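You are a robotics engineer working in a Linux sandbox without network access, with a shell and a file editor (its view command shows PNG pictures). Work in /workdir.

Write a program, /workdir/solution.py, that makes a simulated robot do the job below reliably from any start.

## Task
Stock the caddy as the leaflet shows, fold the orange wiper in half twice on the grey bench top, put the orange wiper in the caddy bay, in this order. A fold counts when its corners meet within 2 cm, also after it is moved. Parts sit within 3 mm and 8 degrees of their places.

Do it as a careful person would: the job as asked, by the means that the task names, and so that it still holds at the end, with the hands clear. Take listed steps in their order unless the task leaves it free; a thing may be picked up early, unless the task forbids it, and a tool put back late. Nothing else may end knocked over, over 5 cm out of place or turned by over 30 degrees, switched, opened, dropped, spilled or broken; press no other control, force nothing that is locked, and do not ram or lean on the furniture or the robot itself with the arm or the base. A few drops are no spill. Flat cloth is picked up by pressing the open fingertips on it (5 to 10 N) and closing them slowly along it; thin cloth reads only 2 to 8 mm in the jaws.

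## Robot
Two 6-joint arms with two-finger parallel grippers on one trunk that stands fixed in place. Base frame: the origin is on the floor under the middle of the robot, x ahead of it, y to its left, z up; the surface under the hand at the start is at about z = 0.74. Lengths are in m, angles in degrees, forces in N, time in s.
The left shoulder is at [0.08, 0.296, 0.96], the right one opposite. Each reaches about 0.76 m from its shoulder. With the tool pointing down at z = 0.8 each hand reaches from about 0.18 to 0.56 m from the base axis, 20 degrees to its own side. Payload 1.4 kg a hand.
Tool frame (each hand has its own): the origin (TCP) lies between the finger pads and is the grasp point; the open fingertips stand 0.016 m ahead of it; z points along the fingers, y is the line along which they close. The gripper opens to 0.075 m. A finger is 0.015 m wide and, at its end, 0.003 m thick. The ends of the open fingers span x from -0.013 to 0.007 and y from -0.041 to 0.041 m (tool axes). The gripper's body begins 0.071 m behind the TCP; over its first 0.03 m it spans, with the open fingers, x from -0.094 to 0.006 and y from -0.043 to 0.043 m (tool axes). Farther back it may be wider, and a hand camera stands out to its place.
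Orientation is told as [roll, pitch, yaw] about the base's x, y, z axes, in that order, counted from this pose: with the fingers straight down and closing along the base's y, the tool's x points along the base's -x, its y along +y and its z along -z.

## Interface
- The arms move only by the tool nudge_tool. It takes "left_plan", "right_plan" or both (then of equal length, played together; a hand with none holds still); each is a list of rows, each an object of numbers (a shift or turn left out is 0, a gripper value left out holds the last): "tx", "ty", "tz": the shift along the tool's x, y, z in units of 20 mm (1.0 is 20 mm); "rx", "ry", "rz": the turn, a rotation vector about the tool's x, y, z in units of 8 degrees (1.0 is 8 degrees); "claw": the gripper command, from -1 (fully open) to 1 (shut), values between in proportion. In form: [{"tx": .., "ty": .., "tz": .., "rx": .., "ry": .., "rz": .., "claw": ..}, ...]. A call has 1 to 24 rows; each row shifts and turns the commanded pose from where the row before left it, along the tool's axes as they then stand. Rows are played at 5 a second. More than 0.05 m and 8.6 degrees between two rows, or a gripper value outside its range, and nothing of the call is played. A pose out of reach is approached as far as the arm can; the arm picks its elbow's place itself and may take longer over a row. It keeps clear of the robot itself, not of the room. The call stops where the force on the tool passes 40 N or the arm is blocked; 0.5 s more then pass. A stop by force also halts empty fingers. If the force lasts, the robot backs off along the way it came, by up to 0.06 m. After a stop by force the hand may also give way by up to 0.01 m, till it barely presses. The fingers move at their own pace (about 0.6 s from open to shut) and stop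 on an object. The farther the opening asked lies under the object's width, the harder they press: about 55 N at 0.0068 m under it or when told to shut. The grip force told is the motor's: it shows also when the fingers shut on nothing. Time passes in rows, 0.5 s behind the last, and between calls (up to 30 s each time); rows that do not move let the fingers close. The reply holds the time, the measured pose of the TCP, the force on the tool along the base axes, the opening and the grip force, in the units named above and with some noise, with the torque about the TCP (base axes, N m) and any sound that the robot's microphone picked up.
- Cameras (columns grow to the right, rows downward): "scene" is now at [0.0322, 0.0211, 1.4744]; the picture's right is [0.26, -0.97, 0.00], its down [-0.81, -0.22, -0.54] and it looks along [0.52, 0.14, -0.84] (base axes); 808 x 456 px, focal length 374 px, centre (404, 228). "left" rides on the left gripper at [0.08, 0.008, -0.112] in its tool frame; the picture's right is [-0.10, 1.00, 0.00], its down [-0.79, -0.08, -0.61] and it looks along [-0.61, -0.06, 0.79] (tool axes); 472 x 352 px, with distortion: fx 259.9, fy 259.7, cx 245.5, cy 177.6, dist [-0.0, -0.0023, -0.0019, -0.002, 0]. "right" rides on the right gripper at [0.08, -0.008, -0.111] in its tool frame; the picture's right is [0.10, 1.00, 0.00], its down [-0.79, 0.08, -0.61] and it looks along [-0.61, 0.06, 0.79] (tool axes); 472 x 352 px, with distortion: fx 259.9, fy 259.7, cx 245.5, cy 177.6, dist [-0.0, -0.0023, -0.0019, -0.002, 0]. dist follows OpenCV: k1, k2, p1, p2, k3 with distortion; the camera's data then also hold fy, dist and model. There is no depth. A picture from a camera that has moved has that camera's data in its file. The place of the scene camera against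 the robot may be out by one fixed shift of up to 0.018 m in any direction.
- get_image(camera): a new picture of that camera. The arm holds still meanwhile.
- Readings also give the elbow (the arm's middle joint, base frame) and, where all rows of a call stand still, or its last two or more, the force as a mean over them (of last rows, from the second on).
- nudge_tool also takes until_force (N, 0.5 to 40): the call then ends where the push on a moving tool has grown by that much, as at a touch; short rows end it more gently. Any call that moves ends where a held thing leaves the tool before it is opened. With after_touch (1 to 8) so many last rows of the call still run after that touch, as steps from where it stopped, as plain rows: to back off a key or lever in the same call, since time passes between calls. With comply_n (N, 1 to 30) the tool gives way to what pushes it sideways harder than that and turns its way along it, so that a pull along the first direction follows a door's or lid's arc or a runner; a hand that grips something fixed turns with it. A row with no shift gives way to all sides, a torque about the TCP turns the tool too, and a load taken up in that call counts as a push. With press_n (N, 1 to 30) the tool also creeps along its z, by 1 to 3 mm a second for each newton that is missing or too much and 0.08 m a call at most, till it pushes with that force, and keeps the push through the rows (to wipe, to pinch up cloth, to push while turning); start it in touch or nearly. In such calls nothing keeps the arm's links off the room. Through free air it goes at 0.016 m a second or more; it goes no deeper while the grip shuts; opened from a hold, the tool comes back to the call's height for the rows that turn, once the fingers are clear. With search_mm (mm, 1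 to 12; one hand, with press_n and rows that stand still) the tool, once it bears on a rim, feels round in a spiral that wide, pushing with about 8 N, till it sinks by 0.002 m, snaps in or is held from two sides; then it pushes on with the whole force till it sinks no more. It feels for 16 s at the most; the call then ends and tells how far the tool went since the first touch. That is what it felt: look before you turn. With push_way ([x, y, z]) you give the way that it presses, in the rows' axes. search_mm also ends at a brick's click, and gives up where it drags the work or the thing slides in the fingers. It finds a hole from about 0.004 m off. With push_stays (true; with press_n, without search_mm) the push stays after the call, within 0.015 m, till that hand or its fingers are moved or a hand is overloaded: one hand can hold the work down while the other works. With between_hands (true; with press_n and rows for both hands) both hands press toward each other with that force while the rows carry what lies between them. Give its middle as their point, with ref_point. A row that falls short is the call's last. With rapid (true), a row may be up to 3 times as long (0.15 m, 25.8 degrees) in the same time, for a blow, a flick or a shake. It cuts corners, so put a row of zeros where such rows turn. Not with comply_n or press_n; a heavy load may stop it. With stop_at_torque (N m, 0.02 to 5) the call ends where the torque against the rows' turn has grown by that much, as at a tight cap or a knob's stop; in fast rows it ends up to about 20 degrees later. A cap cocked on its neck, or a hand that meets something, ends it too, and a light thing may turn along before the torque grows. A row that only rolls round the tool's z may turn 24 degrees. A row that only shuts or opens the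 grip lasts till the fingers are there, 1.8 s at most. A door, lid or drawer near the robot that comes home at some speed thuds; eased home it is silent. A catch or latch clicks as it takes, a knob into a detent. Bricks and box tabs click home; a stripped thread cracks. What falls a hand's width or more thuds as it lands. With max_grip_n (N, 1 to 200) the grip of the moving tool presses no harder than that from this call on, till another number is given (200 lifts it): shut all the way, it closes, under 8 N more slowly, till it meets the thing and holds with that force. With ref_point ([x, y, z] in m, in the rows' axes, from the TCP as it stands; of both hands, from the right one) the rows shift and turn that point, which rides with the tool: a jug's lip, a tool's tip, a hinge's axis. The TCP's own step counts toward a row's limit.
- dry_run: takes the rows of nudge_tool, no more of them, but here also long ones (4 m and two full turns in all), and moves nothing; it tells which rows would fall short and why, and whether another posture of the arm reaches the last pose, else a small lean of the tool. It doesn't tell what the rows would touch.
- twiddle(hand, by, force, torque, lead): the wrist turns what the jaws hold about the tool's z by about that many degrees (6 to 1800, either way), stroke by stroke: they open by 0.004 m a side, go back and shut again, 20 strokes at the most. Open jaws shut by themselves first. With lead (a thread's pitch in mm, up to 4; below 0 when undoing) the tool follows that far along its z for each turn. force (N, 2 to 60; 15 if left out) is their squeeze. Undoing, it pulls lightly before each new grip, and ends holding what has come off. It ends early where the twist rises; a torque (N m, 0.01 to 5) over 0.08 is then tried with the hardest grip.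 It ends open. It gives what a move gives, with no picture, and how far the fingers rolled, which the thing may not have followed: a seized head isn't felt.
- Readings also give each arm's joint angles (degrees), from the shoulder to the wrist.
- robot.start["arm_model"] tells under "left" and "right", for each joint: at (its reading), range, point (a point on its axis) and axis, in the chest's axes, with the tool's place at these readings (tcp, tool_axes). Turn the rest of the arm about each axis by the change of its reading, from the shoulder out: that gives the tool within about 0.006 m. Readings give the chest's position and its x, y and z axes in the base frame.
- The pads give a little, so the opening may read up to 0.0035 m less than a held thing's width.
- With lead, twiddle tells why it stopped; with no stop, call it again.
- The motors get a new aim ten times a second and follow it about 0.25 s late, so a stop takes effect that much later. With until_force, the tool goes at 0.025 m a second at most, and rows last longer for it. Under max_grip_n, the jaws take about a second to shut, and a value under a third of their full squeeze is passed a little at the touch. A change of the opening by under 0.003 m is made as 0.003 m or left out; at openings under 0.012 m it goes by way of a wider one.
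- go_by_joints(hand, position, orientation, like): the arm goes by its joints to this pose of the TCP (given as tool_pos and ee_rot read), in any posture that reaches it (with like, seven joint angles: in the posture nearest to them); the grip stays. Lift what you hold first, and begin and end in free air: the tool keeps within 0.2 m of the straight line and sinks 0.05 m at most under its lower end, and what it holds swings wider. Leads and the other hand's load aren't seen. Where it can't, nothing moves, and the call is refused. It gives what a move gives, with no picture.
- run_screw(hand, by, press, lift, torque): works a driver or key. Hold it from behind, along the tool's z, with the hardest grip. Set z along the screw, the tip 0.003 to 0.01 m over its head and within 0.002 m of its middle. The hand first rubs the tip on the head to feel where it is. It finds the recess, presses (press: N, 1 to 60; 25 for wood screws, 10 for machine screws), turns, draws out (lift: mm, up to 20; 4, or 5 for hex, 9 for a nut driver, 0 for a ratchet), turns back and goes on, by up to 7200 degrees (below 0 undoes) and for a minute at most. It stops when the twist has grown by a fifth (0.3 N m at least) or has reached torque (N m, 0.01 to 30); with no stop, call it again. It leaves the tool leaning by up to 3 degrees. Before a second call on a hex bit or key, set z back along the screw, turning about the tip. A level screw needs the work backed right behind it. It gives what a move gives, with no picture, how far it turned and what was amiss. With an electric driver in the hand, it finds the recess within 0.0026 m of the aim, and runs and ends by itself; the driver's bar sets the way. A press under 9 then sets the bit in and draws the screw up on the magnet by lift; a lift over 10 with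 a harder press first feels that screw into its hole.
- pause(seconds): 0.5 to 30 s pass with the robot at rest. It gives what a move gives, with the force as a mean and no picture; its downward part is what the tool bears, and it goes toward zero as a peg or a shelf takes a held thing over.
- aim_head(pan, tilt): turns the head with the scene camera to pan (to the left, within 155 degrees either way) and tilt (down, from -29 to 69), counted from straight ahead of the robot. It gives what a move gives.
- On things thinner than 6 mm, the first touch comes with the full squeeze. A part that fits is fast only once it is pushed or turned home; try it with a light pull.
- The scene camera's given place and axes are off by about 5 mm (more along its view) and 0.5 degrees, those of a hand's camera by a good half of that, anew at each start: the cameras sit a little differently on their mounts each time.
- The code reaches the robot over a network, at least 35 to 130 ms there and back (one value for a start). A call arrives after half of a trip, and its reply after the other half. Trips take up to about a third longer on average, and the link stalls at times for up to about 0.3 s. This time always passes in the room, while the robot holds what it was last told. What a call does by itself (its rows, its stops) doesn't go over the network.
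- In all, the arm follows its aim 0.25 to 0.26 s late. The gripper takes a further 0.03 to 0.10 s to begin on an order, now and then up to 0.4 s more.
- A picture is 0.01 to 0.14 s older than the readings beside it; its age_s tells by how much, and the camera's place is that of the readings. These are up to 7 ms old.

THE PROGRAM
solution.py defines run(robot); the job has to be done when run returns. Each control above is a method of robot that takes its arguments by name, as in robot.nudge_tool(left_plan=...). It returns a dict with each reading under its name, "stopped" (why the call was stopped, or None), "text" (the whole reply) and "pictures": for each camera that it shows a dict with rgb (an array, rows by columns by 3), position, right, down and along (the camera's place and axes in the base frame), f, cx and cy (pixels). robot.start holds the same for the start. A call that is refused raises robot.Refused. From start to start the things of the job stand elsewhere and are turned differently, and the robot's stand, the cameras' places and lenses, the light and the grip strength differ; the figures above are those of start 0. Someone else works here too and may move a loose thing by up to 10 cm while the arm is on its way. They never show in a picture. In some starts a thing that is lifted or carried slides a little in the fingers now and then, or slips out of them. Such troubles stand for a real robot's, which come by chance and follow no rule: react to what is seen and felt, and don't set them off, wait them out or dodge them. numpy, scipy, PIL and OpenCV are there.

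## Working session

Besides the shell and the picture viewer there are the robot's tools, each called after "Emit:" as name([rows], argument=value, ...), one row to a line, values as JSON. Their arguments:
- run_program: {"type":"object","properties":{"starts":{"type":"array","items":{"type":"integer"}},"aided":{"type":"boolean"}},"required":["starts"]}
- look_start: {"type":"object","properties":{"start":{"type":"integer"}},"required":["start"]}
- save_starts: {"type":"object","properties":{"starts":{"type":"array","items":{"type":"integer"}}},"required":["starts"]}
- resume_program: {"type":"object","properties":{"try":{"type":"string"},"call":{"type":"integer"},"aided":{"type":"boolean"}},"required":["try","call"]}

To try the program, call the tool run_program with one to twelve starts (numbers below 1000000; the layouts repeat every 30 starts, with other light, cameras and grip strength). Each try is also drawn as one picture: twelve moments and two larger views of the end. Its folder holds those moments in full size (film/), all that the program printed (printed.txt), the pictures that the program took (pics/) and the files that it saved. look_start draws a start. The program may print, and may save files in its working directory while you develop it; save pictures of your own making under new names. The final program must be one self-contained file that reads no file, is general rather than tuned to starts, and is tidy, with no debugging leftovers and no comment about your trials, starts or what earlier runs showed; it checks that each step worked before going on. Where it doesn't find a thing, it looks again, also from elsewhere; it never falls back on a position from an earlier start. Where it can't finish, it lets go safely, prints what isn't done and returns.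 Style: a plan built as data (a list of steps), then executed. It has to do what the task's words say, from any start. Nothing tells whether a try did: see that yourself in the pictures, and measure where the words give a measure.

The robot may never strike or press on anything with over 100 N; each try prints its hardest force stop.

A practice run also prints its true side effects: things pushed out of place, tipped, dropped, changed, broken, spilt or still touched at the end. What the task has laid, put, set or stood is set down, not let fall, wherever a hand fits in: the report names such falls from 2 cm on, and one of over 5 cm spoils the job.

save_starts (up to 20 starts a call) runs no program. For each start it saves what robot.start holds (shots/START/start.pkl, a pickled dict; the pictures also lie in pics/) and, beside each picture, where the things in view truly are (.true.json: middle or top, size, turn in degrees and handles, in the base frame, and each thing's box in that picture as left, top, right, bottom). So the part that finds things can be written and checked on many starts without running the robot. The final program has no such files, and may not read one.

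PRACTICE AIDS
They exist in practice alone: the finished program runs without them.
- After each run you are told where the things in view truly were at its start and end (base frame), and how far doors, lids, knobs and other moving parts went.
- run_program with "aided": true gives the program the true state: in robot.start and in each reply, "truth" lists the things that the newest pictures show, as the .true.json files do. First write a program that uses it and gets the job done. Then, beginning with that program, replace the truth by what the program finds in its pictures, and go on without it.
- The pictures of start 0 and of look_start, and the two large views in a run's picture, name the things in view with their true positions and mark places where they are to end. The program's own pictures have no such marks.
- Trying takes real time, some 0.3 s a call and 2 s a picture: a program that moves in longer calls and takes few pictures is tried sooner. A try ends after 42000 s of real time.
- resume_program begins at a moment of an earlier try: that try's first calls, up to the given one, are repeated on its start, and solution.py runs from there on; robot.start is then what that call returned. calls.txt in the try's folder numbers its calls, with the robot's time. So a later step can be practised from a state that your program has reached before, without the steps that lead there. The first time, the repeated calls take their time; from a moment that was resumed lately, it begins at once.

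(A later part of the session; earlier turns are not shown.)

```bash
cd /workdir/dev; python3 - <<'E'
p='src/66_folding.py'; s=open(p).read()
s=s.replace('''    offsets = {hand: offset * [1, -1] for hand, offset in offsets.items()}
''','').replace('[0.28, -0.005, 0.012]','[0.31, -0.005, 0.012]')
open(p,'w').write(s)
E
cd ../runs; for R in 145_start0 143_start1 143_start5; do echo $R; grep -E "wiper (hanging|down|# stow|closed)" $R/log.txt | tail -12 | grep -B3 "# stow" | cut -c1-190; done; grep -E "^c(9[3-9]|10[0-9]|11[0-9]) " 145_start0/moves.txt | cut -c1-110; cat ../dev/full.py; ls 145_start0 | grep "^v" | tail -12
```

```text
145_start0
[287s c102 t335.5] wiper closed [[0.288, -0.013, 0.748], [0.284, 0.003, 0.744], [0.288, 0.009, 0.744], [0.285, -0.008, 0.745]] 0.23 0.802 sides [0.007 0.017 0.007 0.017]
[308s c105 t341.0] wiper hanging [[0.339, 0.225, 0.821], [0.343, 0.227, 0.777], [0.333, 0.216, 0.788], [0.341, 0.224, 0.81]] 0.12 0.934 sides [0.011 0.044 0.018 0.025]
[319s c107 t344.2] wiper down [[0.322, 0.213, 0.756], [0.361, 0.222, 0.749], [0.337, 0.228, 0.754], [0.329, 0.221, 0.754]] 0.21 0.791 sides [0.011 0.041 0.025 0.011]
[329s c111 t351.9] wiper # stow [[0.322, 0.21, 0.755], [0.361, 0.223, 0.748], [0.336, 0.228, 0.754], [0.329, 0.219, 0.754]] 0.24 0.773 sides [0.011 0.042 0.026 0.011]
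143_start1
[1983s c352 t627.8] wiper hanging [[0.284, 0.171, 0.805], [0.277, 0.17, 0.811], [0.292, 0.181, 0.797], [0.282, 0.18, 0.818]] 0.11 0.938 sides [0.016 0.009 0.023 0.023]
[1994s c354 t631.2] wiper down [[0.285, 0.155, 0.745], [0.278, 0.156, 0.746], [0.297, 0.176, 0.747], [0.282, 0.164, 0.745]] 0.23 0.787 sides [0.009 0.007 0.028 0.019]
[2015s c361 t646.0] wiper # stow [[0.268, -0.209, 0.741], [0.267, -0.203, 0.743], [0.277, -0.186, 0.741], [0.269, -0.2, 0.743]] 0.18 0.805 sides [0.009 0.006 0.02  0.016]
143_start5
[1811s c481 t778.3] wiper closed [[0.288, -0.012, 0.741], [0.288, -0.017, 0.748], [0.329, -0.035, 0.744], [0.324, -0.039, 0.743]] 0.21 0.803 sides [0.045 0.009 0.045 0.006]
[1846s c484 t783.9] wiper hanging [[0.332, 0.246, 0.81], [0.336, 0.262, 0.814], [0.354, 0.27, 0.835], [0.352, 0.27, 0.841]] 0.12 0.932 sides [0.044 0.017 0.029 0.006]
[1867s c486 t787.1] wiper down [[0.335, 0.236, 0.751], [0.335, 0.245, 0.745], [0.35, 0.252, 0.761], [0.349, 0.242, 0.761]] 0.21 0.795 sides [0.018 0.011 0.023 0.01 ]
[1893s c493 t803.3] wiper # stow [[0.338, 0.216, 0.745], [0.328, 0.236, 0.745], [0.338, 0.207, 0.756], [0.329, 0.2, 0.751]] 0.24 0.788 sides [0.019 0.022 0.033 0.012]
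c93 t324.8 right at [ 0.3359 -0.1308  0.7968] off [-5.4  2.6 -2.6] [ 0.67 -0.36  1.38 -1.15 -0.09  0.6 ] F [0.
c95 t326.1 right at [ 0.3433 -0.1289  0.7681] off [-3.7 -1.3 -0.4] [ 0.09 -0.43  0.88 -0.22  0.19  0.18] F [ 0
c96 t327.1 right at [ 0.3493 -0.1256  0.7686] off [2.1 2.4 0.1] [ 0.19  0.64 -1.12  0.69 -0.13  0.  ] F [-0.5 
c97 t328.1 right at [ 0.3467 -0.1274  0.768 ] off [-0.8  1.1 -0.5] [ 0.17  0.21 -0.17  0.17 -0.13 -0.02] F [ 0
c98 t329.7 right at [ 0.3463 -0.1302  0.7581] off [-1.3 -1.7 -1.4] [-0.03  0.09  0.24 -0.01  0.37  0.22] F [-0
c99 t332.5 right at [ 0.3484 -0.1158  0.7565] off [0.9 0.7 0.2] [ 0.17 -0.13  0.02 -0.23  0.32  0.41] F [ 0.  
c100 t333.9 right at [ 0.359  -0.1071  0.7599] off [9.8 4.4 3.6] [ 0.3  -0.2  -0.93 -0.99  0.19  0.5 ] F [ 0.4
c101 t335.5 right at [ 0.3631 -0.1054  0.7875] off [4.2 1.6 2.6] [ 0.05  0.1  -0.96  0.51  0.03  0.41] F [-0.7
c103 t341.0 right at [0.3952 0.1961 0.9244] off [ 1.8 -1.3  1.1] [-0.11 -0.14 -0.42  0.93  0.62  0.04] F [-1.4
c106 t344.2 right at [0.3914 0.1079 0.7786] off [0.6 4.4 1.6] [ 0.16  0.43 -0.78 -0.24 -0.68  0.36] F [ 0.2 -0
c108 t345.5 right at [0.3954 0.1246 0.7919] off [1.7 2.3 1.5] [ 0.1   0.15 -0.61 -0.04  0.1   0.01] F [-1.42 -
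c109 t347.1 right at [0.3932 0.0904 0.835 ] off [-0.3 -0.8 -5.5] [ 0.05  0.66 -0.19  0.19  0.41  0.1 ] F [ 2.1
c110 t351.9 left at [0.2813 0.3316 1.1499] off [ 1.2  2.2 -0.1] [-0.92  0.3  -0.03 -0.16 -0.74 -0.45] F [ 0.3 
c110 t351.9 right at [ 0.2778 -0.3301  1.1539] off [-2.1 -0.1  3.9] [-0.53 -1.14  0.35 -0.63 -0.44  0.16] F [-
c113 t356.4 left at [0.3623 0.1937 0.8093] off [-1.9 -0.3  0.2] [ 0.17  0.   -0.    0.42  0.08  0.09] F [-0.7 
c115 t360.3 left at [0.2788 0.331  1.1484] off [-1.5  2.3 -1.5] [-1.77 -1.07  1.36 -0.93 -1.72 -0.99] F [ 0.6 
c115 t360.3 right at [ 0.2818 -0.332   1.1465] off [ 1.7 -2.  -3.4] [-1.06  0.42  0.49 -0.26 -1.21 -0.8 ] F [-
import sys,glob,pickle,numpy as np,cv2
from lib import *
# full.py cols scale RUN:n,n : whole pictures upright with true corners
cols=int(sys.argv[1]); S=float(sys.argv[2]); ims=[]
for a in sys.argv[3:]:
    R,ns=a.split(':'); fs=sorted(glob.glob(f'../runs/{R}*/v*.pkl'))
    for n in ns.split(','):
        if int(n)>=len(fs): continue
        n=max(min(int(n),len(fs)-1),-len(fs)); v=load_view(fs[int(n)]); im=v.rgb; w=v.truth.get('orange wiper'); c=v.project(np.array(w['own_corners'])) if w else []
        if v.cam=='scene':
            m=v.project(np.array(w['centre'])).astype(int); im=cv2.resize(cv2.getRectSubPix(im,(236,176),tuple(map(float,m))),(472,352),interpolation=cv2.INTER_CUBIC); c=(c-m+[118,88])*2
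        else: im=im[::-1,::-1]; c=np.array([471,351])-c if w else []
        im=cv2.resize(np.ascontiguousarray(im),None,fx=S,fy=S,interpolation=cv2.INTER_CUBIC); im=np.clip(im*1.2,0,255).astype(np.uint8)[...,::-1].copy(); cv2.putText(im,fs[int(n)].split('/')[-1][:-4],(2,14),0,0.5,(0,255,0))
        for k,p in enumerate(c): cv2.circle(im,tuple(int(x*S) for x in p),2,[(255,0,0),(0,255,0),(255,255,0),(255,0,255)][k],-1)
        ims.append(im)
while len(ims)%cols: ims.append(ims[0]*0)
cv2.imwrite('../view/v.png',np.vstack([np.hstack(ims[i:i+cols]) for i in range(0,len(ims),cols)]))
v024_left.pkl
v025_scene.pkl
v026_left.pkl
v027_scene.pkl
v028_right.pkl
v029_right.pkl
v030_scene.pkl
v031_right.pkl
v032_right.pkl
v033_scene.pkl
v034_scene.pkl
v035_left.pkl
```

```bash
cd /workdir/dev; python3 - <<'E'
p='src/66_folding.py'; s=open(p).read()
s=s.replace('INTO_BAY = [(0.1, 0.17), (0.1, 0.125), (0.085, 0.098), (0.06, 0.074), (0.03, 0.045), (0, 0.02)]','INTO_BAY = [(0.15, 0.175), (0.15, 0.14), (0.12, 0.122), (0.085, 0.095), (0.05, 0.066), (0.02, 0.04), (0, 0.02)]')
s=s.replace('END_GAP, SHORT, OUTWARD = 0.03,','END_GAP, SHORT, OUTWARD = 0.045,')
open(p,'w').write(s)
E
python3 build.py dev; python3 q21.py '[(.448,.205),(.498,.155),(.448,.155),(.348,.055)]' 4 stow 2>&1 | cut -c1-200 | sed 's/^\([0-9]*\) [^|]*|/\1 /' | tail -70
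```

```text
32 tip[ 0.39 -0.11  0.82] hd0 tilt31>89 sp0.148 cl0.109 gap0.458
36 tip[ 0.39 -0.1   0.88] hd0 tilt31>89 sp0.128 cl0.132 gap0.452
40 tip[ 0.4  -0.04  0.92] hd0 tilt32>89 sp0.089 cl0.159 gap0.401
44 tip[0.41 0.08 0.92] hd0 tilt43>90 sp0.062 cl0.152 gap0.320
48 tip[0.43 0.2  0.93] hd0 tilt65>90 sp0.049 cl0.104 gap0.268
52 tip[0.44 0.26 0.89] hd0 tilt69>90 sp0.019 cl0.082 gap0.264
56 tip[0.44 0.21 0.85] hd0 tilt58>90 sp0.031 cl0.052 gap0.300
60 tip[0.44 0.16 0.82] hd0 tilt49>90 sp0.039 cl0.029 gap0.325
64 tip[0.44 0.11 0.77] hd0 tilt36>89 sp0.037 cl0.024 gap0.342
68 tip[0.44 0.11 0.81] hd0 tilt36>89 sp0.036 cl0.043 gap0.331
72 tip[0.44 0.09 0.88] hd0 tilt36>89 sp0.030 cl0.102 gap0.326
76 tip[ 0.41 -0.    0.93] hd-3 tilt31>65 sp0.100 cl0.142 gap0.349
80 tip[ 0.37 -0.1   0.99] hd-5 tilt32>39 sp0.146 cl0.132 gap0.393
84 tip[ 0.34 -0.19  1.05] hd-5 tilt39>18 sp0.164 cl0.147 gap0.438
88 tip[ 0.31 -0.28  1.11] hd-3 tilt49>5 sp0.159 cl0.175 gap0.435
91 tip[ 0.29 -0.33  1.14] hd0 tilt55>0 sp0.150 cl0.182 gap0.394
rows 92 worst spare,clear,gap [0.0191 0.0242 0.2512]
== 0.448 0.155 [0.275 0.    0.742]
chosen 0.0 [(0, 0, array([ 0.338, -0.138]))]
stow 0 tip[0.29 0.33 1.14] hd-0 tilt55>-0 sp0.150 cl0.162|tip[ 0.29 -0.33  1.14] hd-0 tilt55>-0 sp0.150 cl0.182 gap0.394
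4 tip[ 0.31 -0.27  1.05] hd-1 tilt37>5 sp0.174 cl0.148 gap0.447
8 tip[ 0.32 -0.2   0.96] hd-1 tilt20>19 sp0.179 cl0.107 gap0.446
12 tip[ 0.34 -0.14  0.87] hd0 tilt10>88 sp0.148 cl0.094 gap0.419
16 tip[ 0.34 -0.14  0.77] hd0 tilt10>88 sp0.181 cl0.072 gap0.436
20 tip[ 0.34 -0.14  0.75] hd0 tilt10>88 sp0.184 cl0.051 gap0.437
24 tip[ 0.34 -0.11  0.75] hd0 tilt31>89 sp0.206 cl0.038 gap0.455
28 tip[ 0.34 -0.11  0.76] hd0 tilt31>89 sp0.205 cl0.048 gap0.453
32 tip[ 0.34 -0.11  0.82] hd0 tilt31>90 sp0.195 cl0.076 gap0.449
36 tip[ 0.34 -0.1   0.88] hd0 tilt31>90 sp0.172 cl0.087 gap0.446
40 tip[ 0.35 -0.04  0.92] hd0 tilt32>90 sp0.130 cl0.119 gap0.386
44 tip[0.36 0.08 0.92] hd0 tilt33>90 sp0.072 cl0.131 gap0.287
48 tip[0.38 0.2  0.92] hd0 tilt55>90 sp0.060 cl0.119 gap0.229
52 tip[0.39 0.26 0.89] hd0 tilt61>90 sp0.038 cl0.090 gap0.226
56 tip[0.39 0.21 0.85] hd0 tilt52>90 sp0.056 cl0.060 gap0.267
60 tip[0.39 0.16 0.82] hd0 tilt46>90 sp0.072 cl0.032 gap0.298
64 tip[0.39 0.11 0.77] hd0 tilt36>90 sp0.079 cl0.024 gap0.324
68 tip[0.39 0.11 0.81] hd0 tilt36>90 sp0.077 cl0.042 gap0.312
72 tip[0.39 0.09 0.87] hd0 tilt35>90 sp0.071 cl0.102 gap0.308
76 tip[ 0.37 -0.    0.93] hd-3 tilt31>66 sp0.130 cl0.111 gap0.339
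80 tip[ 0.34 -0.1   0.99] hd-5 tilt32>39 sp0.163 cl0.119 gap0.390
84 tip[ 0.32 -0.19  1.05] hd-5 tilt39>18 sp0.170 cl0.144 gap0.435
88 tip[ 0.3  -0.28  1.11] hd-3 tilt49>5 sp0.160 cl0.175 gap0.436
91 tip[ 0.29 -0.33  1.14] hd0 tilt55>0 sp0.150 cl0.182 gap0.394
rows 92 worst spare,clear,gap [0.0378 0.0242 0.2094]
== 0.348 0.055 [ 0.275 -0.085  0.742]
chosen 0.0 [(0, 0, array([ 0.338, -0.223]))]
stow 0 tip[0.29 0.33 1.14] hd-0 tilt55>-0 sp0.150 cl0.062|tip[ 0.29 -0.33  1.14] hd-0 tilt55>-0 sp0.150 cl0.182 gap0.394
4 tip[ 0.31 -0.29  1.05] hd-1 tilt37>5 sp0.174 cl0.148 gap0.431
8 tip[ 0.32 -0.26  0.96] hd-1 tilt20>19 sp0.185 cl0.107 gap0.448
12 tip[ 0.34 -0.22  0.87] hd0 tilt10>88 sp0.165 cl0.094 gap0.461
16 tip[ 0.34 -0.22  0.77] hd0 tilt10>88 sp0.200 cl0.071 gap0.470
20 tip[ 0.34 -0.22  0.75] hd0 tilt10>88 sp0.203 cl0.051 gap0.473
24 tip[ 0.34 -0.2   0.75] hd0 tilt31>89 sp0.208 cl0.038 gap0.496
28 tip[ 0.34 -0.2   0.76] hd0 tilt31>89 sp0.207 cl0.048 gap0.493
32 tip[ 0.34 -0.2   0.82] hd0 tilt31>89 sp0.197 cl0.076 gap0.480
36 tip[ 0.34 -0.19  0.88] hd0 tilt31>89 sp0.178 cl0.085 gap0.470
40 tip[ 0.33 -0.13  0.92] hd0 tilt32>90 sp0.164 cl0.104 gap0.451
44 tip[ 0.31 -0.01  0.92] hd0 tilt33>90 sp0.154 cl0.092 gap0.357
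48 tip[0.3  0.1  0.92] hd0 tilt35>90 sp0.113 cl0.083 gap0.257
52 tip[0.29 0.16 0.89] hd0 tilt36>90 sp0.097 cl0.049 gap0.216
56 tip[0.29 0.11 0.85] hd0 tilt35>90 sp0.144 cl0.028 gap0.276
60 tip[0.29 0.06 0.81] hd0 tilt35>90 sp0.183 cl0.026 gap0.331
64 tip[0.29 0.01 0.77] hd0 tilt35>90 sp0.217 cl0.024 gap0.387
68 tip[0.29 0.01 0.81] hd0 tilt35>90 sp0.214 cl0.026 gap0.378
72 tip[ 0.29 -0.01  0.87] hd0 tilt35>90 sp0.200 cl0.038 gap0.366
76 tip[ 0.29 -0.11  0.96] hd-4 tilt31>52 sp0.212 cl0.088 gap0.416
80 tip[ 0.29 -0.22  1.05] hd-5 tilt39>18 sp0.185 cl0.143 gap0.452
84 tip[ 0.29 -0.33  1.14] hd0 tilt55>0 sp0.150 cl0.182 gap0.394
85 tip[ 0.29 -0.33  1.14] hd0 tilt55>0 sp0.150 cl0.182 gap0.394
rows 86 worst spare,clear,gap [0.0839 0.0239 0.2068]
```

```bash
cd /workdir/dev; python3 q21.py '[(.448,.205)]' 0 stow 2>&1 | tail -3; cat r1.py; echo; cat r2.py; ls ../runs/14*/s*_plies.pkl | wc -l;  ls ../runs/14*/s*_{stack,peek}.pkl
```

```text
== 0.448 0.205 [0.275 0.    0.742]
chosen 0.0 [(0, 0, array([ 0.338, -0.138]))]
stow rows 97 worst spare,clear,gap [0.0201 0.0244 0.1977]
import sys,glob,numpy as np,cv2
from lib import *
# r1.py cols RUN:n,n : rectified corner regions with true corners
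cols=int(sys.argv[1]); ims=[]
for a in sys.argv[2:]:
    R,ns=a.split(':'); fs=sorted(glob.glob(f'../runs/{R}*/v*.pkl'))
    for n in ns.split(','):
        v=load_view(fs[int(n)]); c=np.array(v.truth['orange wiper']['own_corners']); t=tip_of(v.tool)
        m=c[np.linalg.norm(c-t,axis=1).argsort()[:2]].mean(0); m[2]=WIPER_Z+0.001
        g=np.linspace(0.06,-0.06,300); P=m+g[:,None,None]*level(0)+g[None,:,None]*level(90)
        px=v.project(P); im=np.stack([v.sample(px,v.rgb[...,k]) for k in range(3)],-1)
        im=np.clip(im*1.2,0,255).astype(np.uint8)[...,::-1].copy()
        for p in c: cv2.circle(im,(int(150-(p[1]-m[1])*2500),int(150-(p[0]-m[0])*2500)),2,(255,0,0),-1)
        cv2.putText(im,fs[int(n)].split('/')[-1][:-4],(2,14),0,0.5,(0,255,0)); ims.append(im)
while len(ims)%cols: ims.append(ims[0]*0)
cv2.imwrite('../view/v.png',np.vstack([np.hstack(ims[i:i+cols]) for i in range(0,len(ims),cols)]))

import sys,glob,pickle,numpy as np,cv2
from lib import *
# r2.py cols RUN[:a-b] ... : rectified corner regions at each ply measurement
cols=int(sys.argv[1]); ims=[]; N=156
for a in sys.argv[2:]:
    R,_,rg=a.partition(':'); fs=sorted(glob.glob(f'../runs/{R}/v*.pkl')); ps=sorted(glob.glob(f'../runs/{R}/s*_plies.pkl'))
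    if rg: i,j=map(int,rg.split('-')); ps=ps[i:j+1]
    for h in SIDE:
      row=[]
      for p in ps:
        d=pickle.load(open(p,'rb')); v=load_view(fs[d['views'][h]]); m=at_height(d['hem'][h]+[0.02,-0.015*SIDE[h],0],WIPER_Z+0.001)
        g=np.linspace(0.055,-0.055,N); px=v.project(m+g[:,None,None]*level(0)+g[None,:,None]*level(90))
        im=np.clip(v.sample(px)*1.2,0,255).astype(np.uint8)[...,::-1].copy()
        for q,c in ((d['lower'][h],(255,0,0)),(d['top'][h],(0,255,0))):
            q=v.on_plane(v.project(q),m[2]); cv2.circle(im,(int(N/2-(q[1]-m[1])*N/0.11),int(N/2-(q[0]-m[0])*N/0.11)),2,c,-1)
        cv2.putText(im,R.split('start')[1]+h[0]+str(d['views'][h]),(2,12),0,0.4,(0,255,0)); row.append(im)
      ims+=row+[row[0]*0]*(-len(row)%cols)
rows=[np.hstack(ims[i:i+cols]) for i in range(0,len(ims),cols)]
if len(rows)>6:
    rows+=[rows[0]*0]*(len(rows)%2); k=len(rows)//2; k+=k%2; rows+=[rows[0]*0]*(2*k-len(rows)); out=np.hstack([np.vstack(rows[:k]),np.vstack(rows[k:])])
else: out=np.vstack(rows)
cv2.imwrite('../view/v.png',out)
46
../runs/143_start1/s096_peek.pkl
../runs/143_start1/s103_peek.pkl
../runs/143_start5/s132_peek.pkl
../runs/143_start5/s139_peek.pkl
../runs/145_start0/s024_stack.pkl
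../runs/145_start0/s027_stack.pkl
../runs/145_start0/s036_stack.pkl
```

```bash
cd /workdir/dev; cat > r3.py <<'E'
import sys,glob,pickle,numpy as np,cv2
from lib import *
def samples(pat):
    for p in sorted(sum([glob.glob(f'../runs/{a}/s*_plies.pkl') for a in pat.split(',')],[])):
        D=p.rsplit('/',1)[0]; d=pickle.load(open(p,'rb')); hem=Hem(d['hem'])
        for h in d['views']:
            v=load_view(glob.glob(f"{D}/v{d['views'][h]:03d}_*.pkl")[0]); yield D.split('/')[-1].replace('_start',':')+h[0]+str(d['views'][h]),v,hem,h,d['lower'][h],d['top'][h]
N=130; LO,HI=-0.03,0.08
def patch(v,hem,h,N=N):
    g=np.linspace(LO,HI,N); P=at_height(hem.corners[h],WIPER_Z+0.001)+g[::-1,None,None]*hem.inward+g[None,:,None]*SIDE[h]*hem.along
    return v.sample(v.project(P))
def uv(v,hem,h,q):
    q=v.on_plane(v.project(np.array(q)),WIPER_Z+0.001)-hem.corners[h]; return np.array([q@hem.inward,q@hem.along*SIDE[h]])
def px(a,N=N): return int((a[1]-LO)/(HI-LO)*N),int((HI-a[0])/(HI-LO)*N)
def sheet(ims,cols):
    ims=ims+[ims[0]*0]*(-len(ims)%cols); cv2.imwrite('../view/v.png',np.vstack([np.hstack(ims[i:i+cols]) for i in range(0,len(ims),cols)]))
if __name__=='__main__':
    ims=[]
    for name,v,hem,h,l,t in samples(sys.argv[1]):
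        im=np.clip(patch(v,hem,h)*1.2,0,255).astype(np.uint8)[...,::-1].copy()
        for q,c in ((l,(255,0,0)),(t,(0,255,0))): cv2.circle(im,px(uv(v,hem,h,q)),2,c,-1)
        cv2.putText(im,name[2:],(2,10),0,0.35,(0,90,0)); ims.append(im)
    sheet(ims,12)
E
python3 r3.py '14*'
```

```text
(no output)
```

View /workdir/view/v.png

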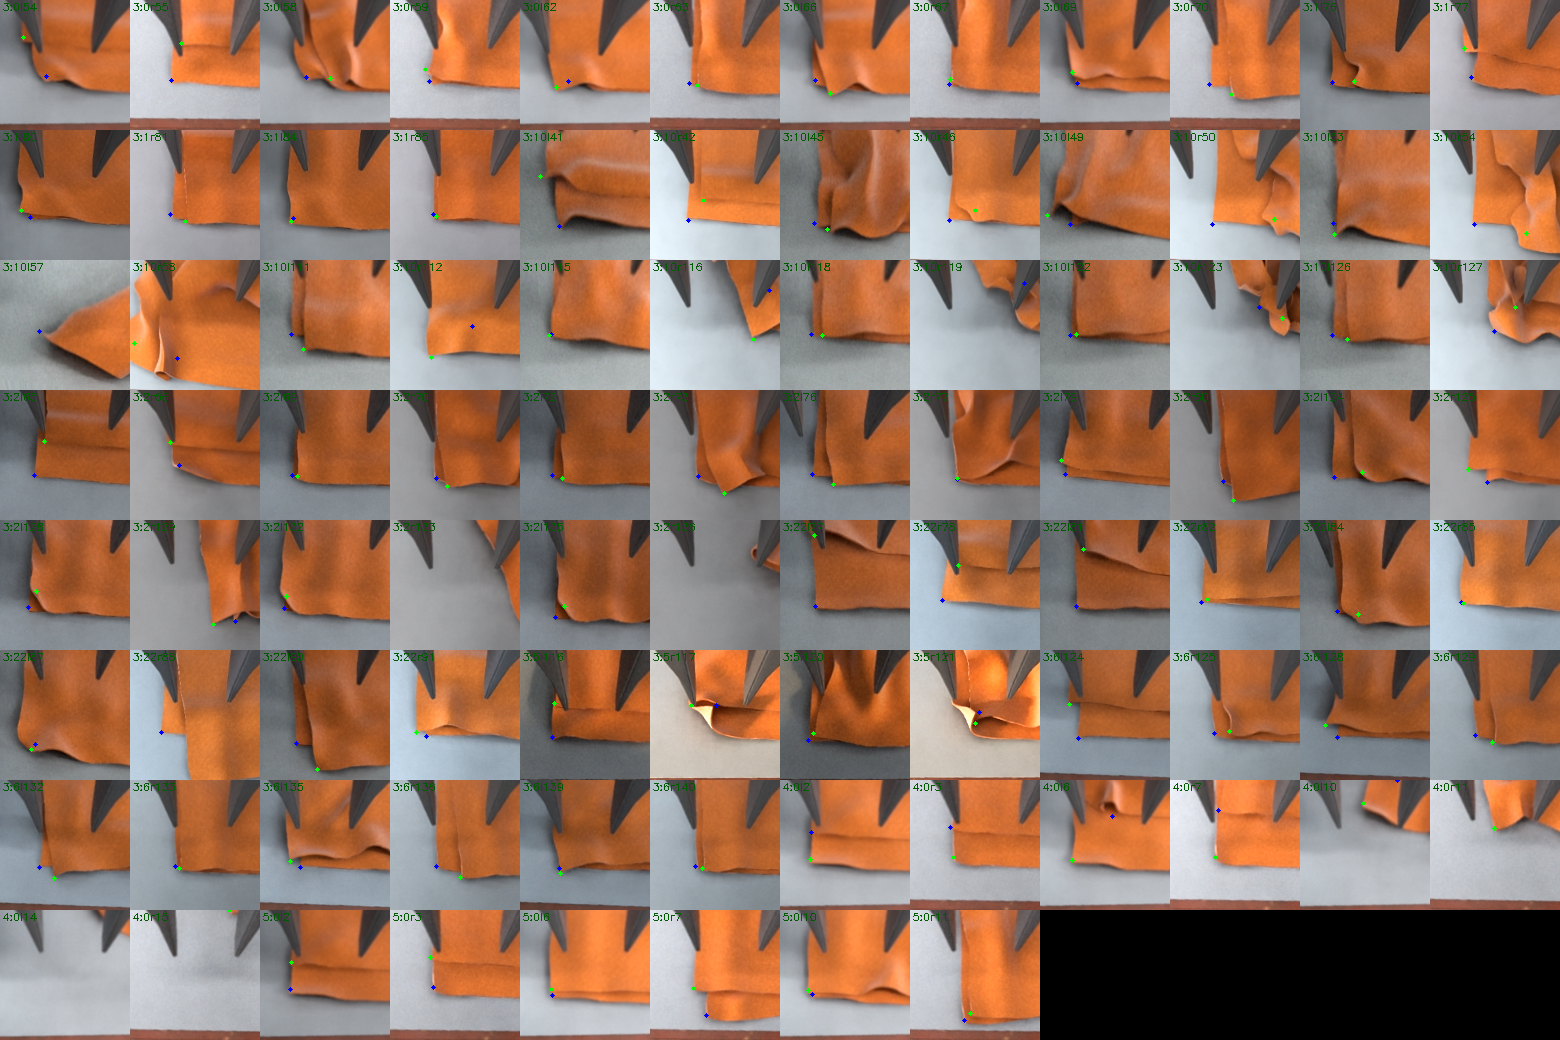

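```bash
cd /workdir/dev; cat >> src/60_wiper.py <<'E'
PLY_CHART = Chart((-0.035, -0.035), (0.11, 0.11), 0.00075)


def along_half_lines(values, length):
    """For some slants, the mean of values along the half line that runs from each cell toward higher columns."""
    means, reach = [], round(length / PLY_CHART.cell)
    for slant in np.radians(np.arange(-21, 22, 3)):
        kernel = np.zeros((2 * reach + 1, 2 * reach + 1), np.float32)
        steps = np.arange(2, reach)
        kernel[reach + np.round(steps * np.sin(slant)).astype(int), reach + np.round(steps * np.cos(slant)).astype(int)] = 1
        means.append(cv2.filter2D(values.astype(np.float32), -1, kernel / kernel.sum(), borderType=cv2.BORDER_CONSTANT))
    return np.array(means)


def ply_corners(view, corner, ways):
    """The top ply's corner near a corner of the folded wiper, and the tip of the outline that lies farthest from it.

    ways are the directions of the two edges from that corner. The top ply's edges show as parts of the outline or as sharp lines within it.
    """
    places = corner + PLY_CHART.points(0)[..., :2] @ ways
    pixels = view.project(places)
    shown = ~cover(view, grow=2, arms=False)(places)
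    cloth = largest_patch(ndimage.binary_fill_holes(view.sample(pixels, wiper_cover(view)) > 0.5) & shown)
    if cloth.sum() < 1500:
        raise Trouble("the wiper's corner is not seen")
    inner, shade = ndimage.binary_erosion(cloth, iterations=4), np.log(view.sample(pixels)[..., 0] + 20)
    scores = 0
    for turned in (np.asarray, np.transpose):
        slope = ndimage.gaussian_filter(turned(shade), (0.9, 1.5), order=(1, 0))
        sharp = (slope - ndimage.median_filter(slope, (11, 1))) * turned(inner)
        rim = ndimage.gaussian_filter(turned(cloth).astype(float), 1.2, order=(1, 0)) * 3 * turned(ndimage.minimum_filter(shown, 7))
        lines = np.abs(along_half_lines(np.clip(sharp / PLY_STEP, -1, 1), 0.035))
        scores += turned((lines + RIM_WORTH * along_half_lines(rim, 0.035)).max(0))
    top = places.reshape(-1, 3)[(scores * np.roll(cloth, (-6, -6), (0, 1))).argmax()]
    tips = [places[cloth][(places[cloth] @ (shares @ ways)).argmin()] for shares in ([1, 0.45], [0.45, 1])]
    _D.scores = scores  #dbg
    return top, max(tips, key=lambda tip: np.linalg.norm(tip - top))


PLY_STEP, RIM_WORTH = 0.02, 0.35


E
python3 build.py dev; cat > r4.py <<'E'
from r3 import *
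import lib,time
ims=[]; E=[]
for a in sys.argv[2:]: k,x=a.split('='); setattr(lib,k,float(x))
for name,v,hem,h,l,t in samples(sys.argv[1]):
    if name.startswith('144') and int(name[6:])>3: continue
    if name.startswith('144'): l,t=t,l
    im=np.clip(patch(v,hem,h)*1.2,0,255).astype(np.uint8)[...,::-1].copy(); L,T=uv(v,hem,h,l),uv(v,hem,h,t)
    if np.abs([L,T]).max()>0.06 or np.linalg.norm(L)>0.025: continue
    t0=time.time()
    try: top,tip=ply_corners(v,at_height(hem.corners[h],WIPER_Z+0.001),np.array([hem.inward,SIDE[h]*hem.along]))
    except Trouble as e: print(name,e); continue
    for q,c in ((l,(255,0,0)),(t,(0,255,0))): cv2.circle(im,px(uv(v,hem,h,q)),1,c,-1)
    for q,c in ((tip,(255,0,0)),(top,(0,255,0))): cv2.circle(im,px(uv(v,hem,h,q)),5,c,1)
    e=np.linalg.norm(uv(v,hem,h,top)-T); E.append(e)
    cv2.putText(im,name[2:]+f' {e*1e3:.0f}',(2,10),0,0.35,(0,90,0)); ims.append(im)
print(len(E),np.round(1e3*np.percentile(E,[50,75,90,95,100])),time.time()-t0); sheet(ims,12)
E
grep -n "def cover" -A22 src/*.py | cut -d- -f3- | cut -c1-170; python3 r4.py '14*'
```

```text
src/35_parts.py:144:def cover(view, parts=(), grow=2, arms=True):
    """A test for points that lie outside a view, or in it where the robot or these parts show."""
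    mask = np.zeros(view.rgb.shape[:2], np.uint8)
    solids = [np.r_[low, high] for rings in (rings_of(part, 18) for part in parts) for low, high in zip(rings, rings[1:])]
    if view.tool is not None:
        solids += [carry(view.tool, [(x, side * (view.opening / 2 + out), z) for z, far_x, thick in FINGER_SHAPE
                                     for x in (0.007, far_x) for out in (0, thick)]) for side in (-1, 1)]
        solids.append(carry(view.tool, list(product((-0.094, 0.008), (-0.06, 0.06), (-0.062, -0.1)))))
    else:
        solids.append(np.array(list(product(*zip(np.maximum(TRUNK[0], (0, -1, 0)), np.add(TRUNK[1], 0.005))))))
    for middles, radii in view.arms_in_view if arms else ():
        solids += list(middles[:, None] + (1.3 * radii[:, None, None] + 0.005) * level(np.arange(0, 360, 30)) @ view.pose[:3, :3].T)
    for solid in solids:
        if ((solid - view.eye) @ view.pose[:3, 2] > 0.01).all():
            cv2.fillConvexPoly(mask, cv2.convexHull(np.round(view.project(solid)).astype(np.int32)), 1)
    mask = cv2.dilate(mask, np.ones((2 * grow + 1,) * 2, np.uint8))

    def hidden(points):
        pixels = view.project(points)
        return (view.sample(pixels, mask) > 0) | ~view.inside(pixels)

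    return hidden

74 [21. 46. 63. 69. 87.] 0.16422152519226074
```

View /workdir/view/v.png

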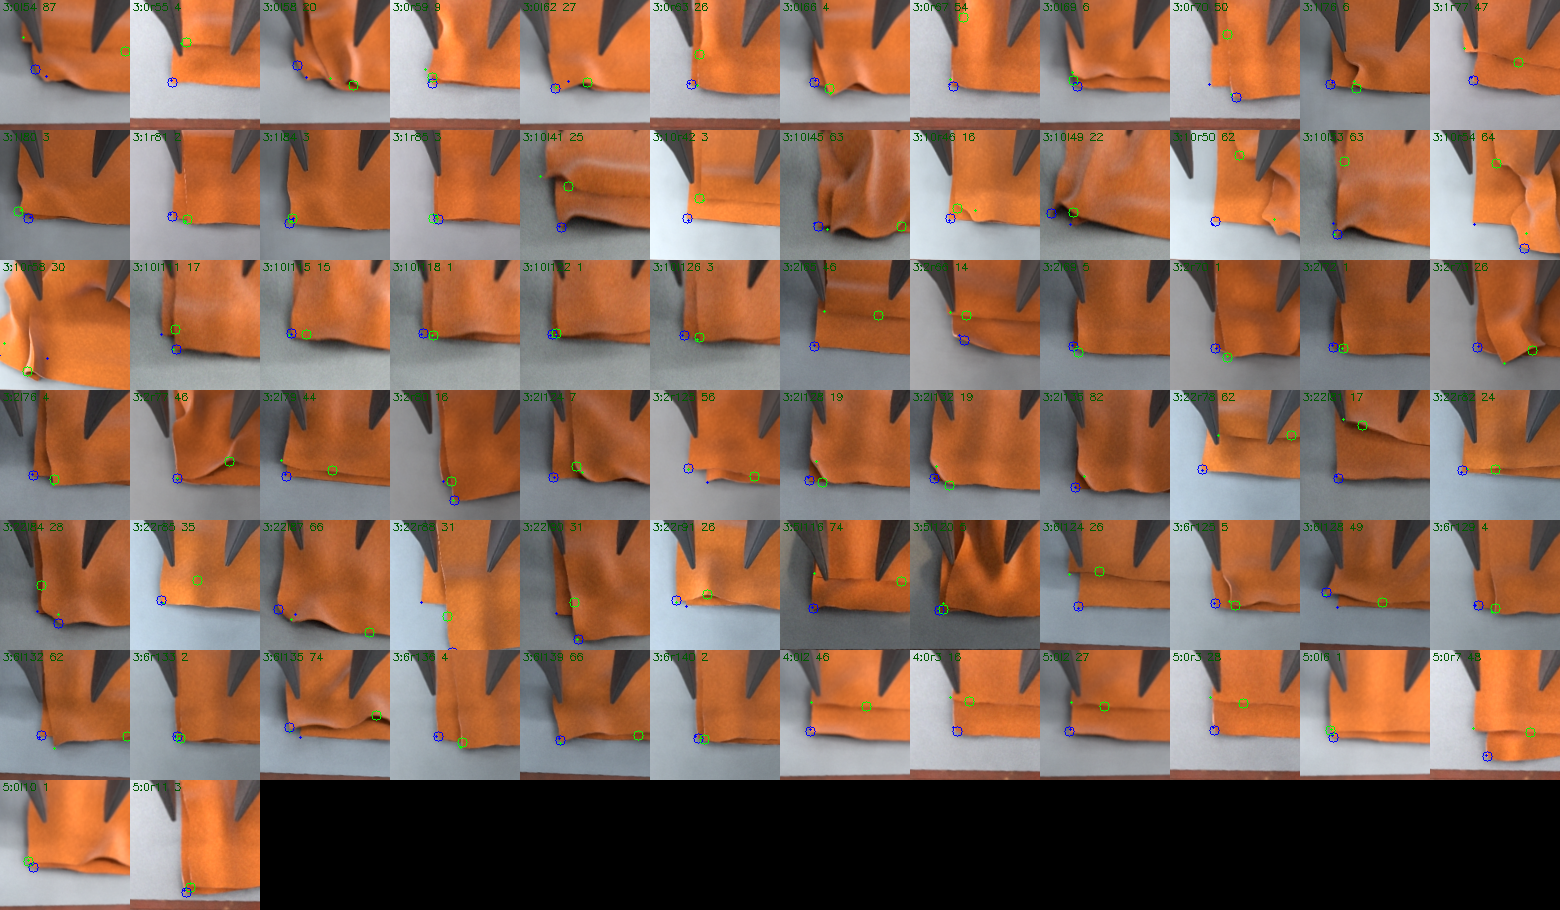

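```bash
cd /workdir/dev; cat > r5.py <<'E'
from r3 import *
ims=[]
for name,v,hem,h,l,t in samples(sys.argv[1]):
    if name.startswith('144'): continue
    L,T=uv(v,hem,h,l),uv(v,hem,h,t)
    if np.abs([L,T]).max()>0.06 or np.linalg.norm(L)>0.025: continue
    P=patch(v,hem,h,147); sh=np.log(P[...,0]+20); out=[]
    for tr in (np.asarray,np.transpose):
        s=ndimage.gaussian_filter(tr(sh),(0.9,2.5),order=(1,0)); out.append(tr(s-ndimage.median_filter(s,(11,1))))
    im=np.clip(np.stack([np.abs(out[1]),np.maximum(-out[0],0),np.maximum(out[0],0)],-1)*255/0.015,0,255).astype(np.uint8); im[...,1]=np.maximum(im[...,1],im[...,0]*0.5); im=cv2.resize(im,(N,N),interpolation=cv2.INTER_AREA)
    cv2.circle(im,px(T),2,(0,255,255),-1); cv2.putText(im,name[4:],(2,10),0,0.35,(255,255,255)); ims.append(im)
sheet(ims,12)
E
python3 r5.py '14*'
```

```text
(no output)
```

View /workdir/view/v.png

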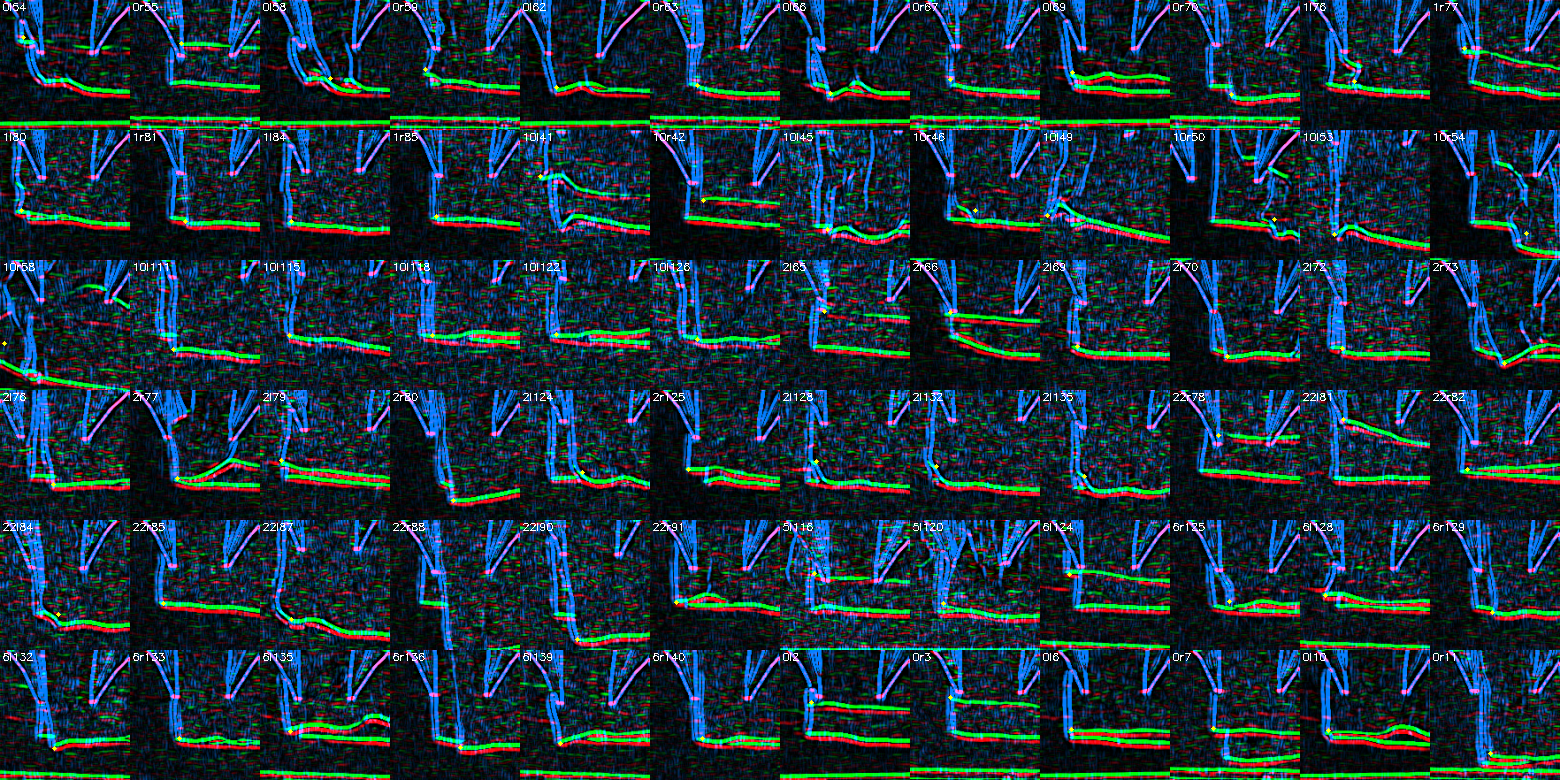

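```bash
cd /workdir/dev; python3 - <<'E'
p='src/60_wiper.py'; s=open(p).read()
s=s[:s.index('PLY_CHART')]+'''PLY_CHART = Chart((-0.035, -0.035), (0.11, 0.11), 0.00075)
PLY_STEP, PLY_LINE, PLY_LENGTH = 0.011, 0.5, 0.026


def along_half_lines(values):
    """For some slants, the mean of values along the half line that runs from each cell toward higher columns."""
    means, reach = [], round(PLY_LENGTH / PLY_CHART.cell)
    for slant in np.radians(np.arange(-28, 29, 4)):
        kernel = np.zeros((2 * reach + 1, 2 * reach + 1), np.float32)
        steps = np.arange(3, reach)
        kernel[reach + np.round(steps * np.sin(slant)).astype(int), reach + np.round(steps * np.cos(slant)).astype(int)] = 1
        means.append(cv2.filter2D(values.astype(np.float32), -1, kernel / kernel.sum(), borderType=cv2.BORDER_CONSTANT))
    return np.array(means)


def ply_corners(view, corner, ways):
    """The top ply's corner near a corner of the folded wiper, and the tip of the outline that lies farthest from it.

    ways are the directions of the two edges from that corner. The top ply's corner is the innermost place
    from which both edges run on, as parts of the outline or as sharp lines within it.
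    """
    offsets = PLY_CHART.points(0)[..., :2]
    places = corner + offsets @ ways
    pixels, hidden = view.project(places), cover(view, grow=2, arms=False)(places)
    orange = view.sample(pixels, blurred(wiper_cover(view), 0.5)) > 0.5
    cloth = largest_patch(ndimage.binary_fill_holes(orange) & ~hidden)
    if cloth.sum() < 1500:
        raise Trouble("the wiper's corner is not seen")
    inner, shade = ndimage.binary_erosion(cloth, iterations=3), np.log(view.sample(pixels)[..., 0] + 20)
    scores = []
    for turned, signs in ((np.asarray, (1,)), (np.transpose, (1, -1))):
        slope = ndimage.gaussian_filter(turned(shade), (0.9, 1.5), order=(1, 0))
        sharp = np.clip((slope - ndimage.median_filter(slope, (13, 1))) / PLY_STEP, -1, 1) * turned(inner)
        rim = np.maximum(ndimage.gaussian_filter(turned(cloth).astype(float), 1.5, order=(1, 0)) * 5, 0).clip(0, 1)
        rim = np.maximum(rim * turned(~ndimage.binary_dilation(hidden, iterations=3)), 0.45 * turned(ndimage.binary_dilation(hidden, iterations=3)))
        scores.append(turned(np.max([along_half_lines(np.minimum(sign * sharp + rim, 1)) for sign in signs], (0, 1))))
    worth = np.minimum(np.minimum(*scores), PLY_LINE + 0.1) + offsets.sum(-1) * PLY_PRIOR
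    top = places.reshape(-1, 3)[(worth * (np.minimum(*scores) > min(PLY_LINE, np.minimum(*scores).max() - 0.05)) * ndimage.binary_dilation(cloth) * (offsets < (0.075, 0.035)).all(-1)).argmax()]
    tips = [places[cloth][(places[cloth] @ (shares @ ways)).argmin()] for shares in ([1, 0.45], [0.45, 1])]
    return top, max(tips, key=lambda tip: np.linalg.norm(tip - top))


PLY_PRIOR = 10.0


'''
open(p,'w').write(s)
E
python3 build.py dev; for a in "PLY_LINE=0.45" "PLY_LINE=0.55" "PLY_LINE=0.65" "PLY_STEP=0.016 PLY_LINE=0.45" "PLY_STEP=0.016 PLY_LINE=0.55" "PLY_LENGTH=0.034 PLY_LINE=0.5" "PLY_LENGTH=0.02 PLY_LINE=0.6" "PLY_LINE=0.55"; do echo $a $(python3 r4.py '14*' $a); done
```

```text
PLY_LINE=0.45 74 [48. 61. 74. 79. 88.] 0.12587690353393555
PLY_LINE=0.55 74 [24. 31. 43. 53. 71.] 0.11713624000549316
PLY_LINE=0.65 74 [ 8. 26. 32. 46. 68.] 0.13206815719604492
PLY_STEP=0.016 PLY_LINE=0.45 74 [19. 34. 59. 69. 79.] 0.1237337589263916
PLY_STEP=0.016 PLY_LINE=0.55 74 [ 6. 19. 30. 45. 67.] 0.11488676071166992
PLY_LENGTH=0.034 PLY_LINE=0.5 74 [25. 35. 54. 60. 83.] 0.11835312843322754
PLY_LENGTH=0.02 PLY_LINE=0.6 74 [24. 32. 51. 57. 71.] 0.11120295524597168
PLY_LINE=0.55 74 [24. 31. 43. 53. 71.] 0.1134955883026123
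```

View /workdir/view/v.png

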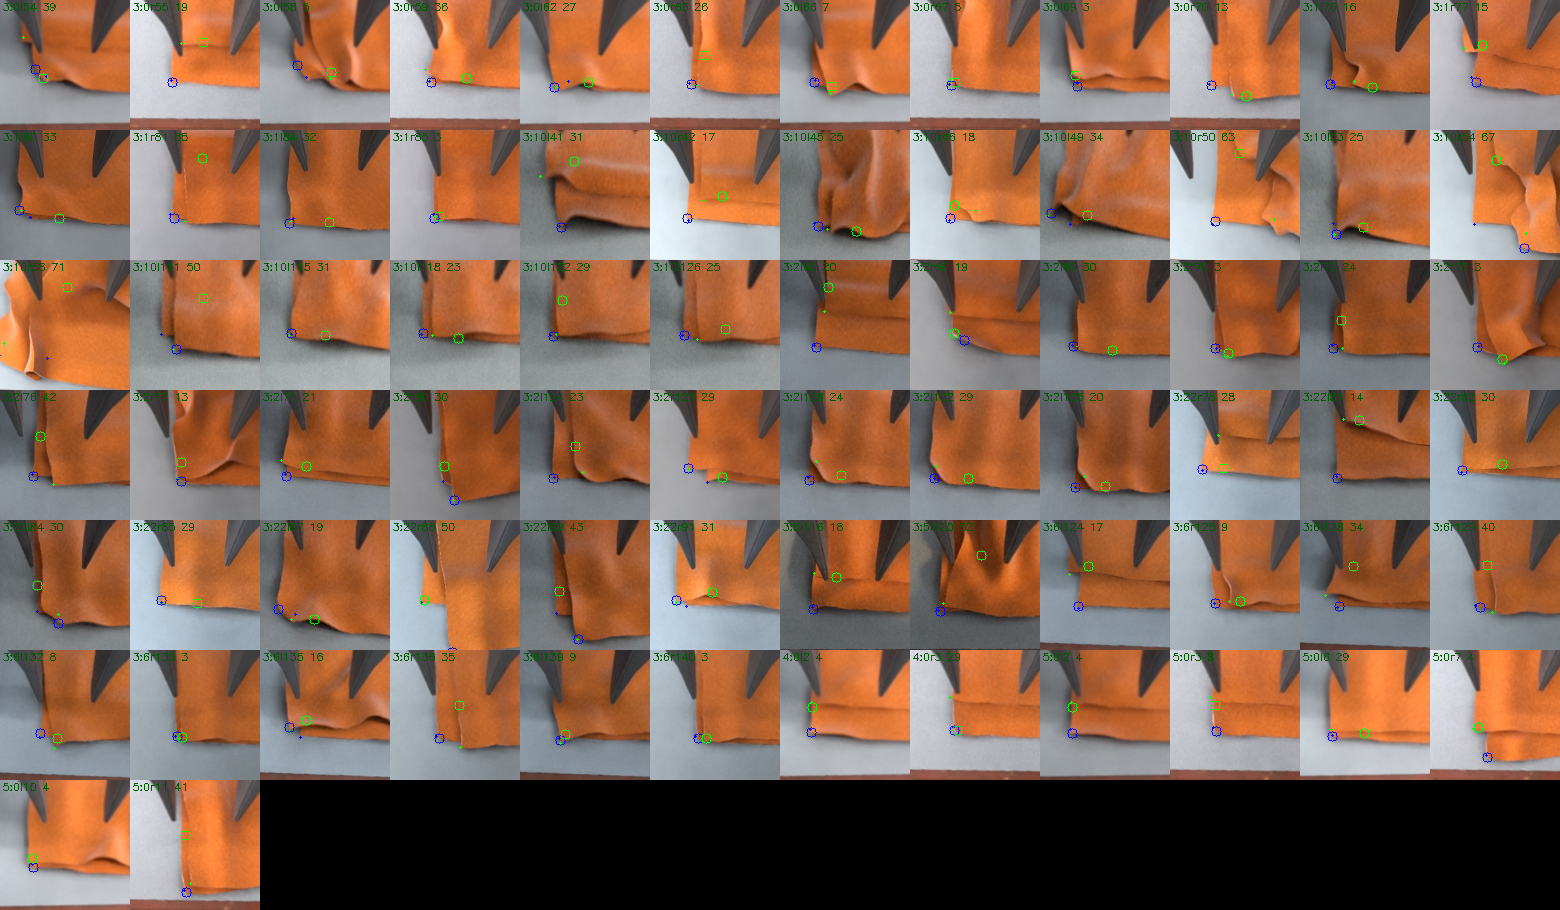

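```bash
cd /workdir/dev; cat > r6.py <<'E'
from r3 import *
ims=[]
for name,v,hem,h,l,t in samples('143*'):
    if name[4:] not in ('0l54','2l65','10r42','6r136','1r81','10l118'): continue
    P=patch(v,hem,h,260); L=np.log(P+10); hp=L-blurred(L,8); r=(slice(60,120),slice(150,190))
    print(name,P[r].mean((0,1)).round(),hp[r].std((0,1)),np.corrcoef(hp[r].reshape(-1,3).T)[0,1:],'bench',hp[200:225,10:50].std((0,1)))
    ims.append(np.vstack([np.clip(128+hp[...,0]*1200,0,255),np.clip(128+hp.mean(-1)*1200,0,255)]).astype(np.uint8))
cv2.imwrite('../view/v.png',np.hstack(ims))
E
python3 r6.py
```

```text
143:0l54 [146.  77.  38.] [0.1193 0.077  0.0464] [ 0.9627 -0.0077] bench [0.0052 0.0054 0.0051]
143:1r81 [159.  81.  38.] [0.0155 0.0198 0.031 ] [0.9334 0.7475] bench [0.0051 0.0051 0.0051]
143:10r42 [160.  91.  52.] [0.0135 0.024  0.0624] [0.6464 0.2486] bench [0.0045 0.0042 0.0044]
143:10l118 [173.  96.  53.] [0.0141 0.0197 0.0398] [0.8306 0.7042] bench [0.0172 0.0162 0.0163]
143:2l65 [121.  62.  28.] [0.0258 0.0315 0.0588] [0.8867 0.4957] bench [0.0101 0.0094 0.0093]
143:6r136 [153.  83.  39.] [0.0392 0.0232 0.0413] [ 0.7308 -0.2354] bench [0.0062 0.0059 0.0058]
```

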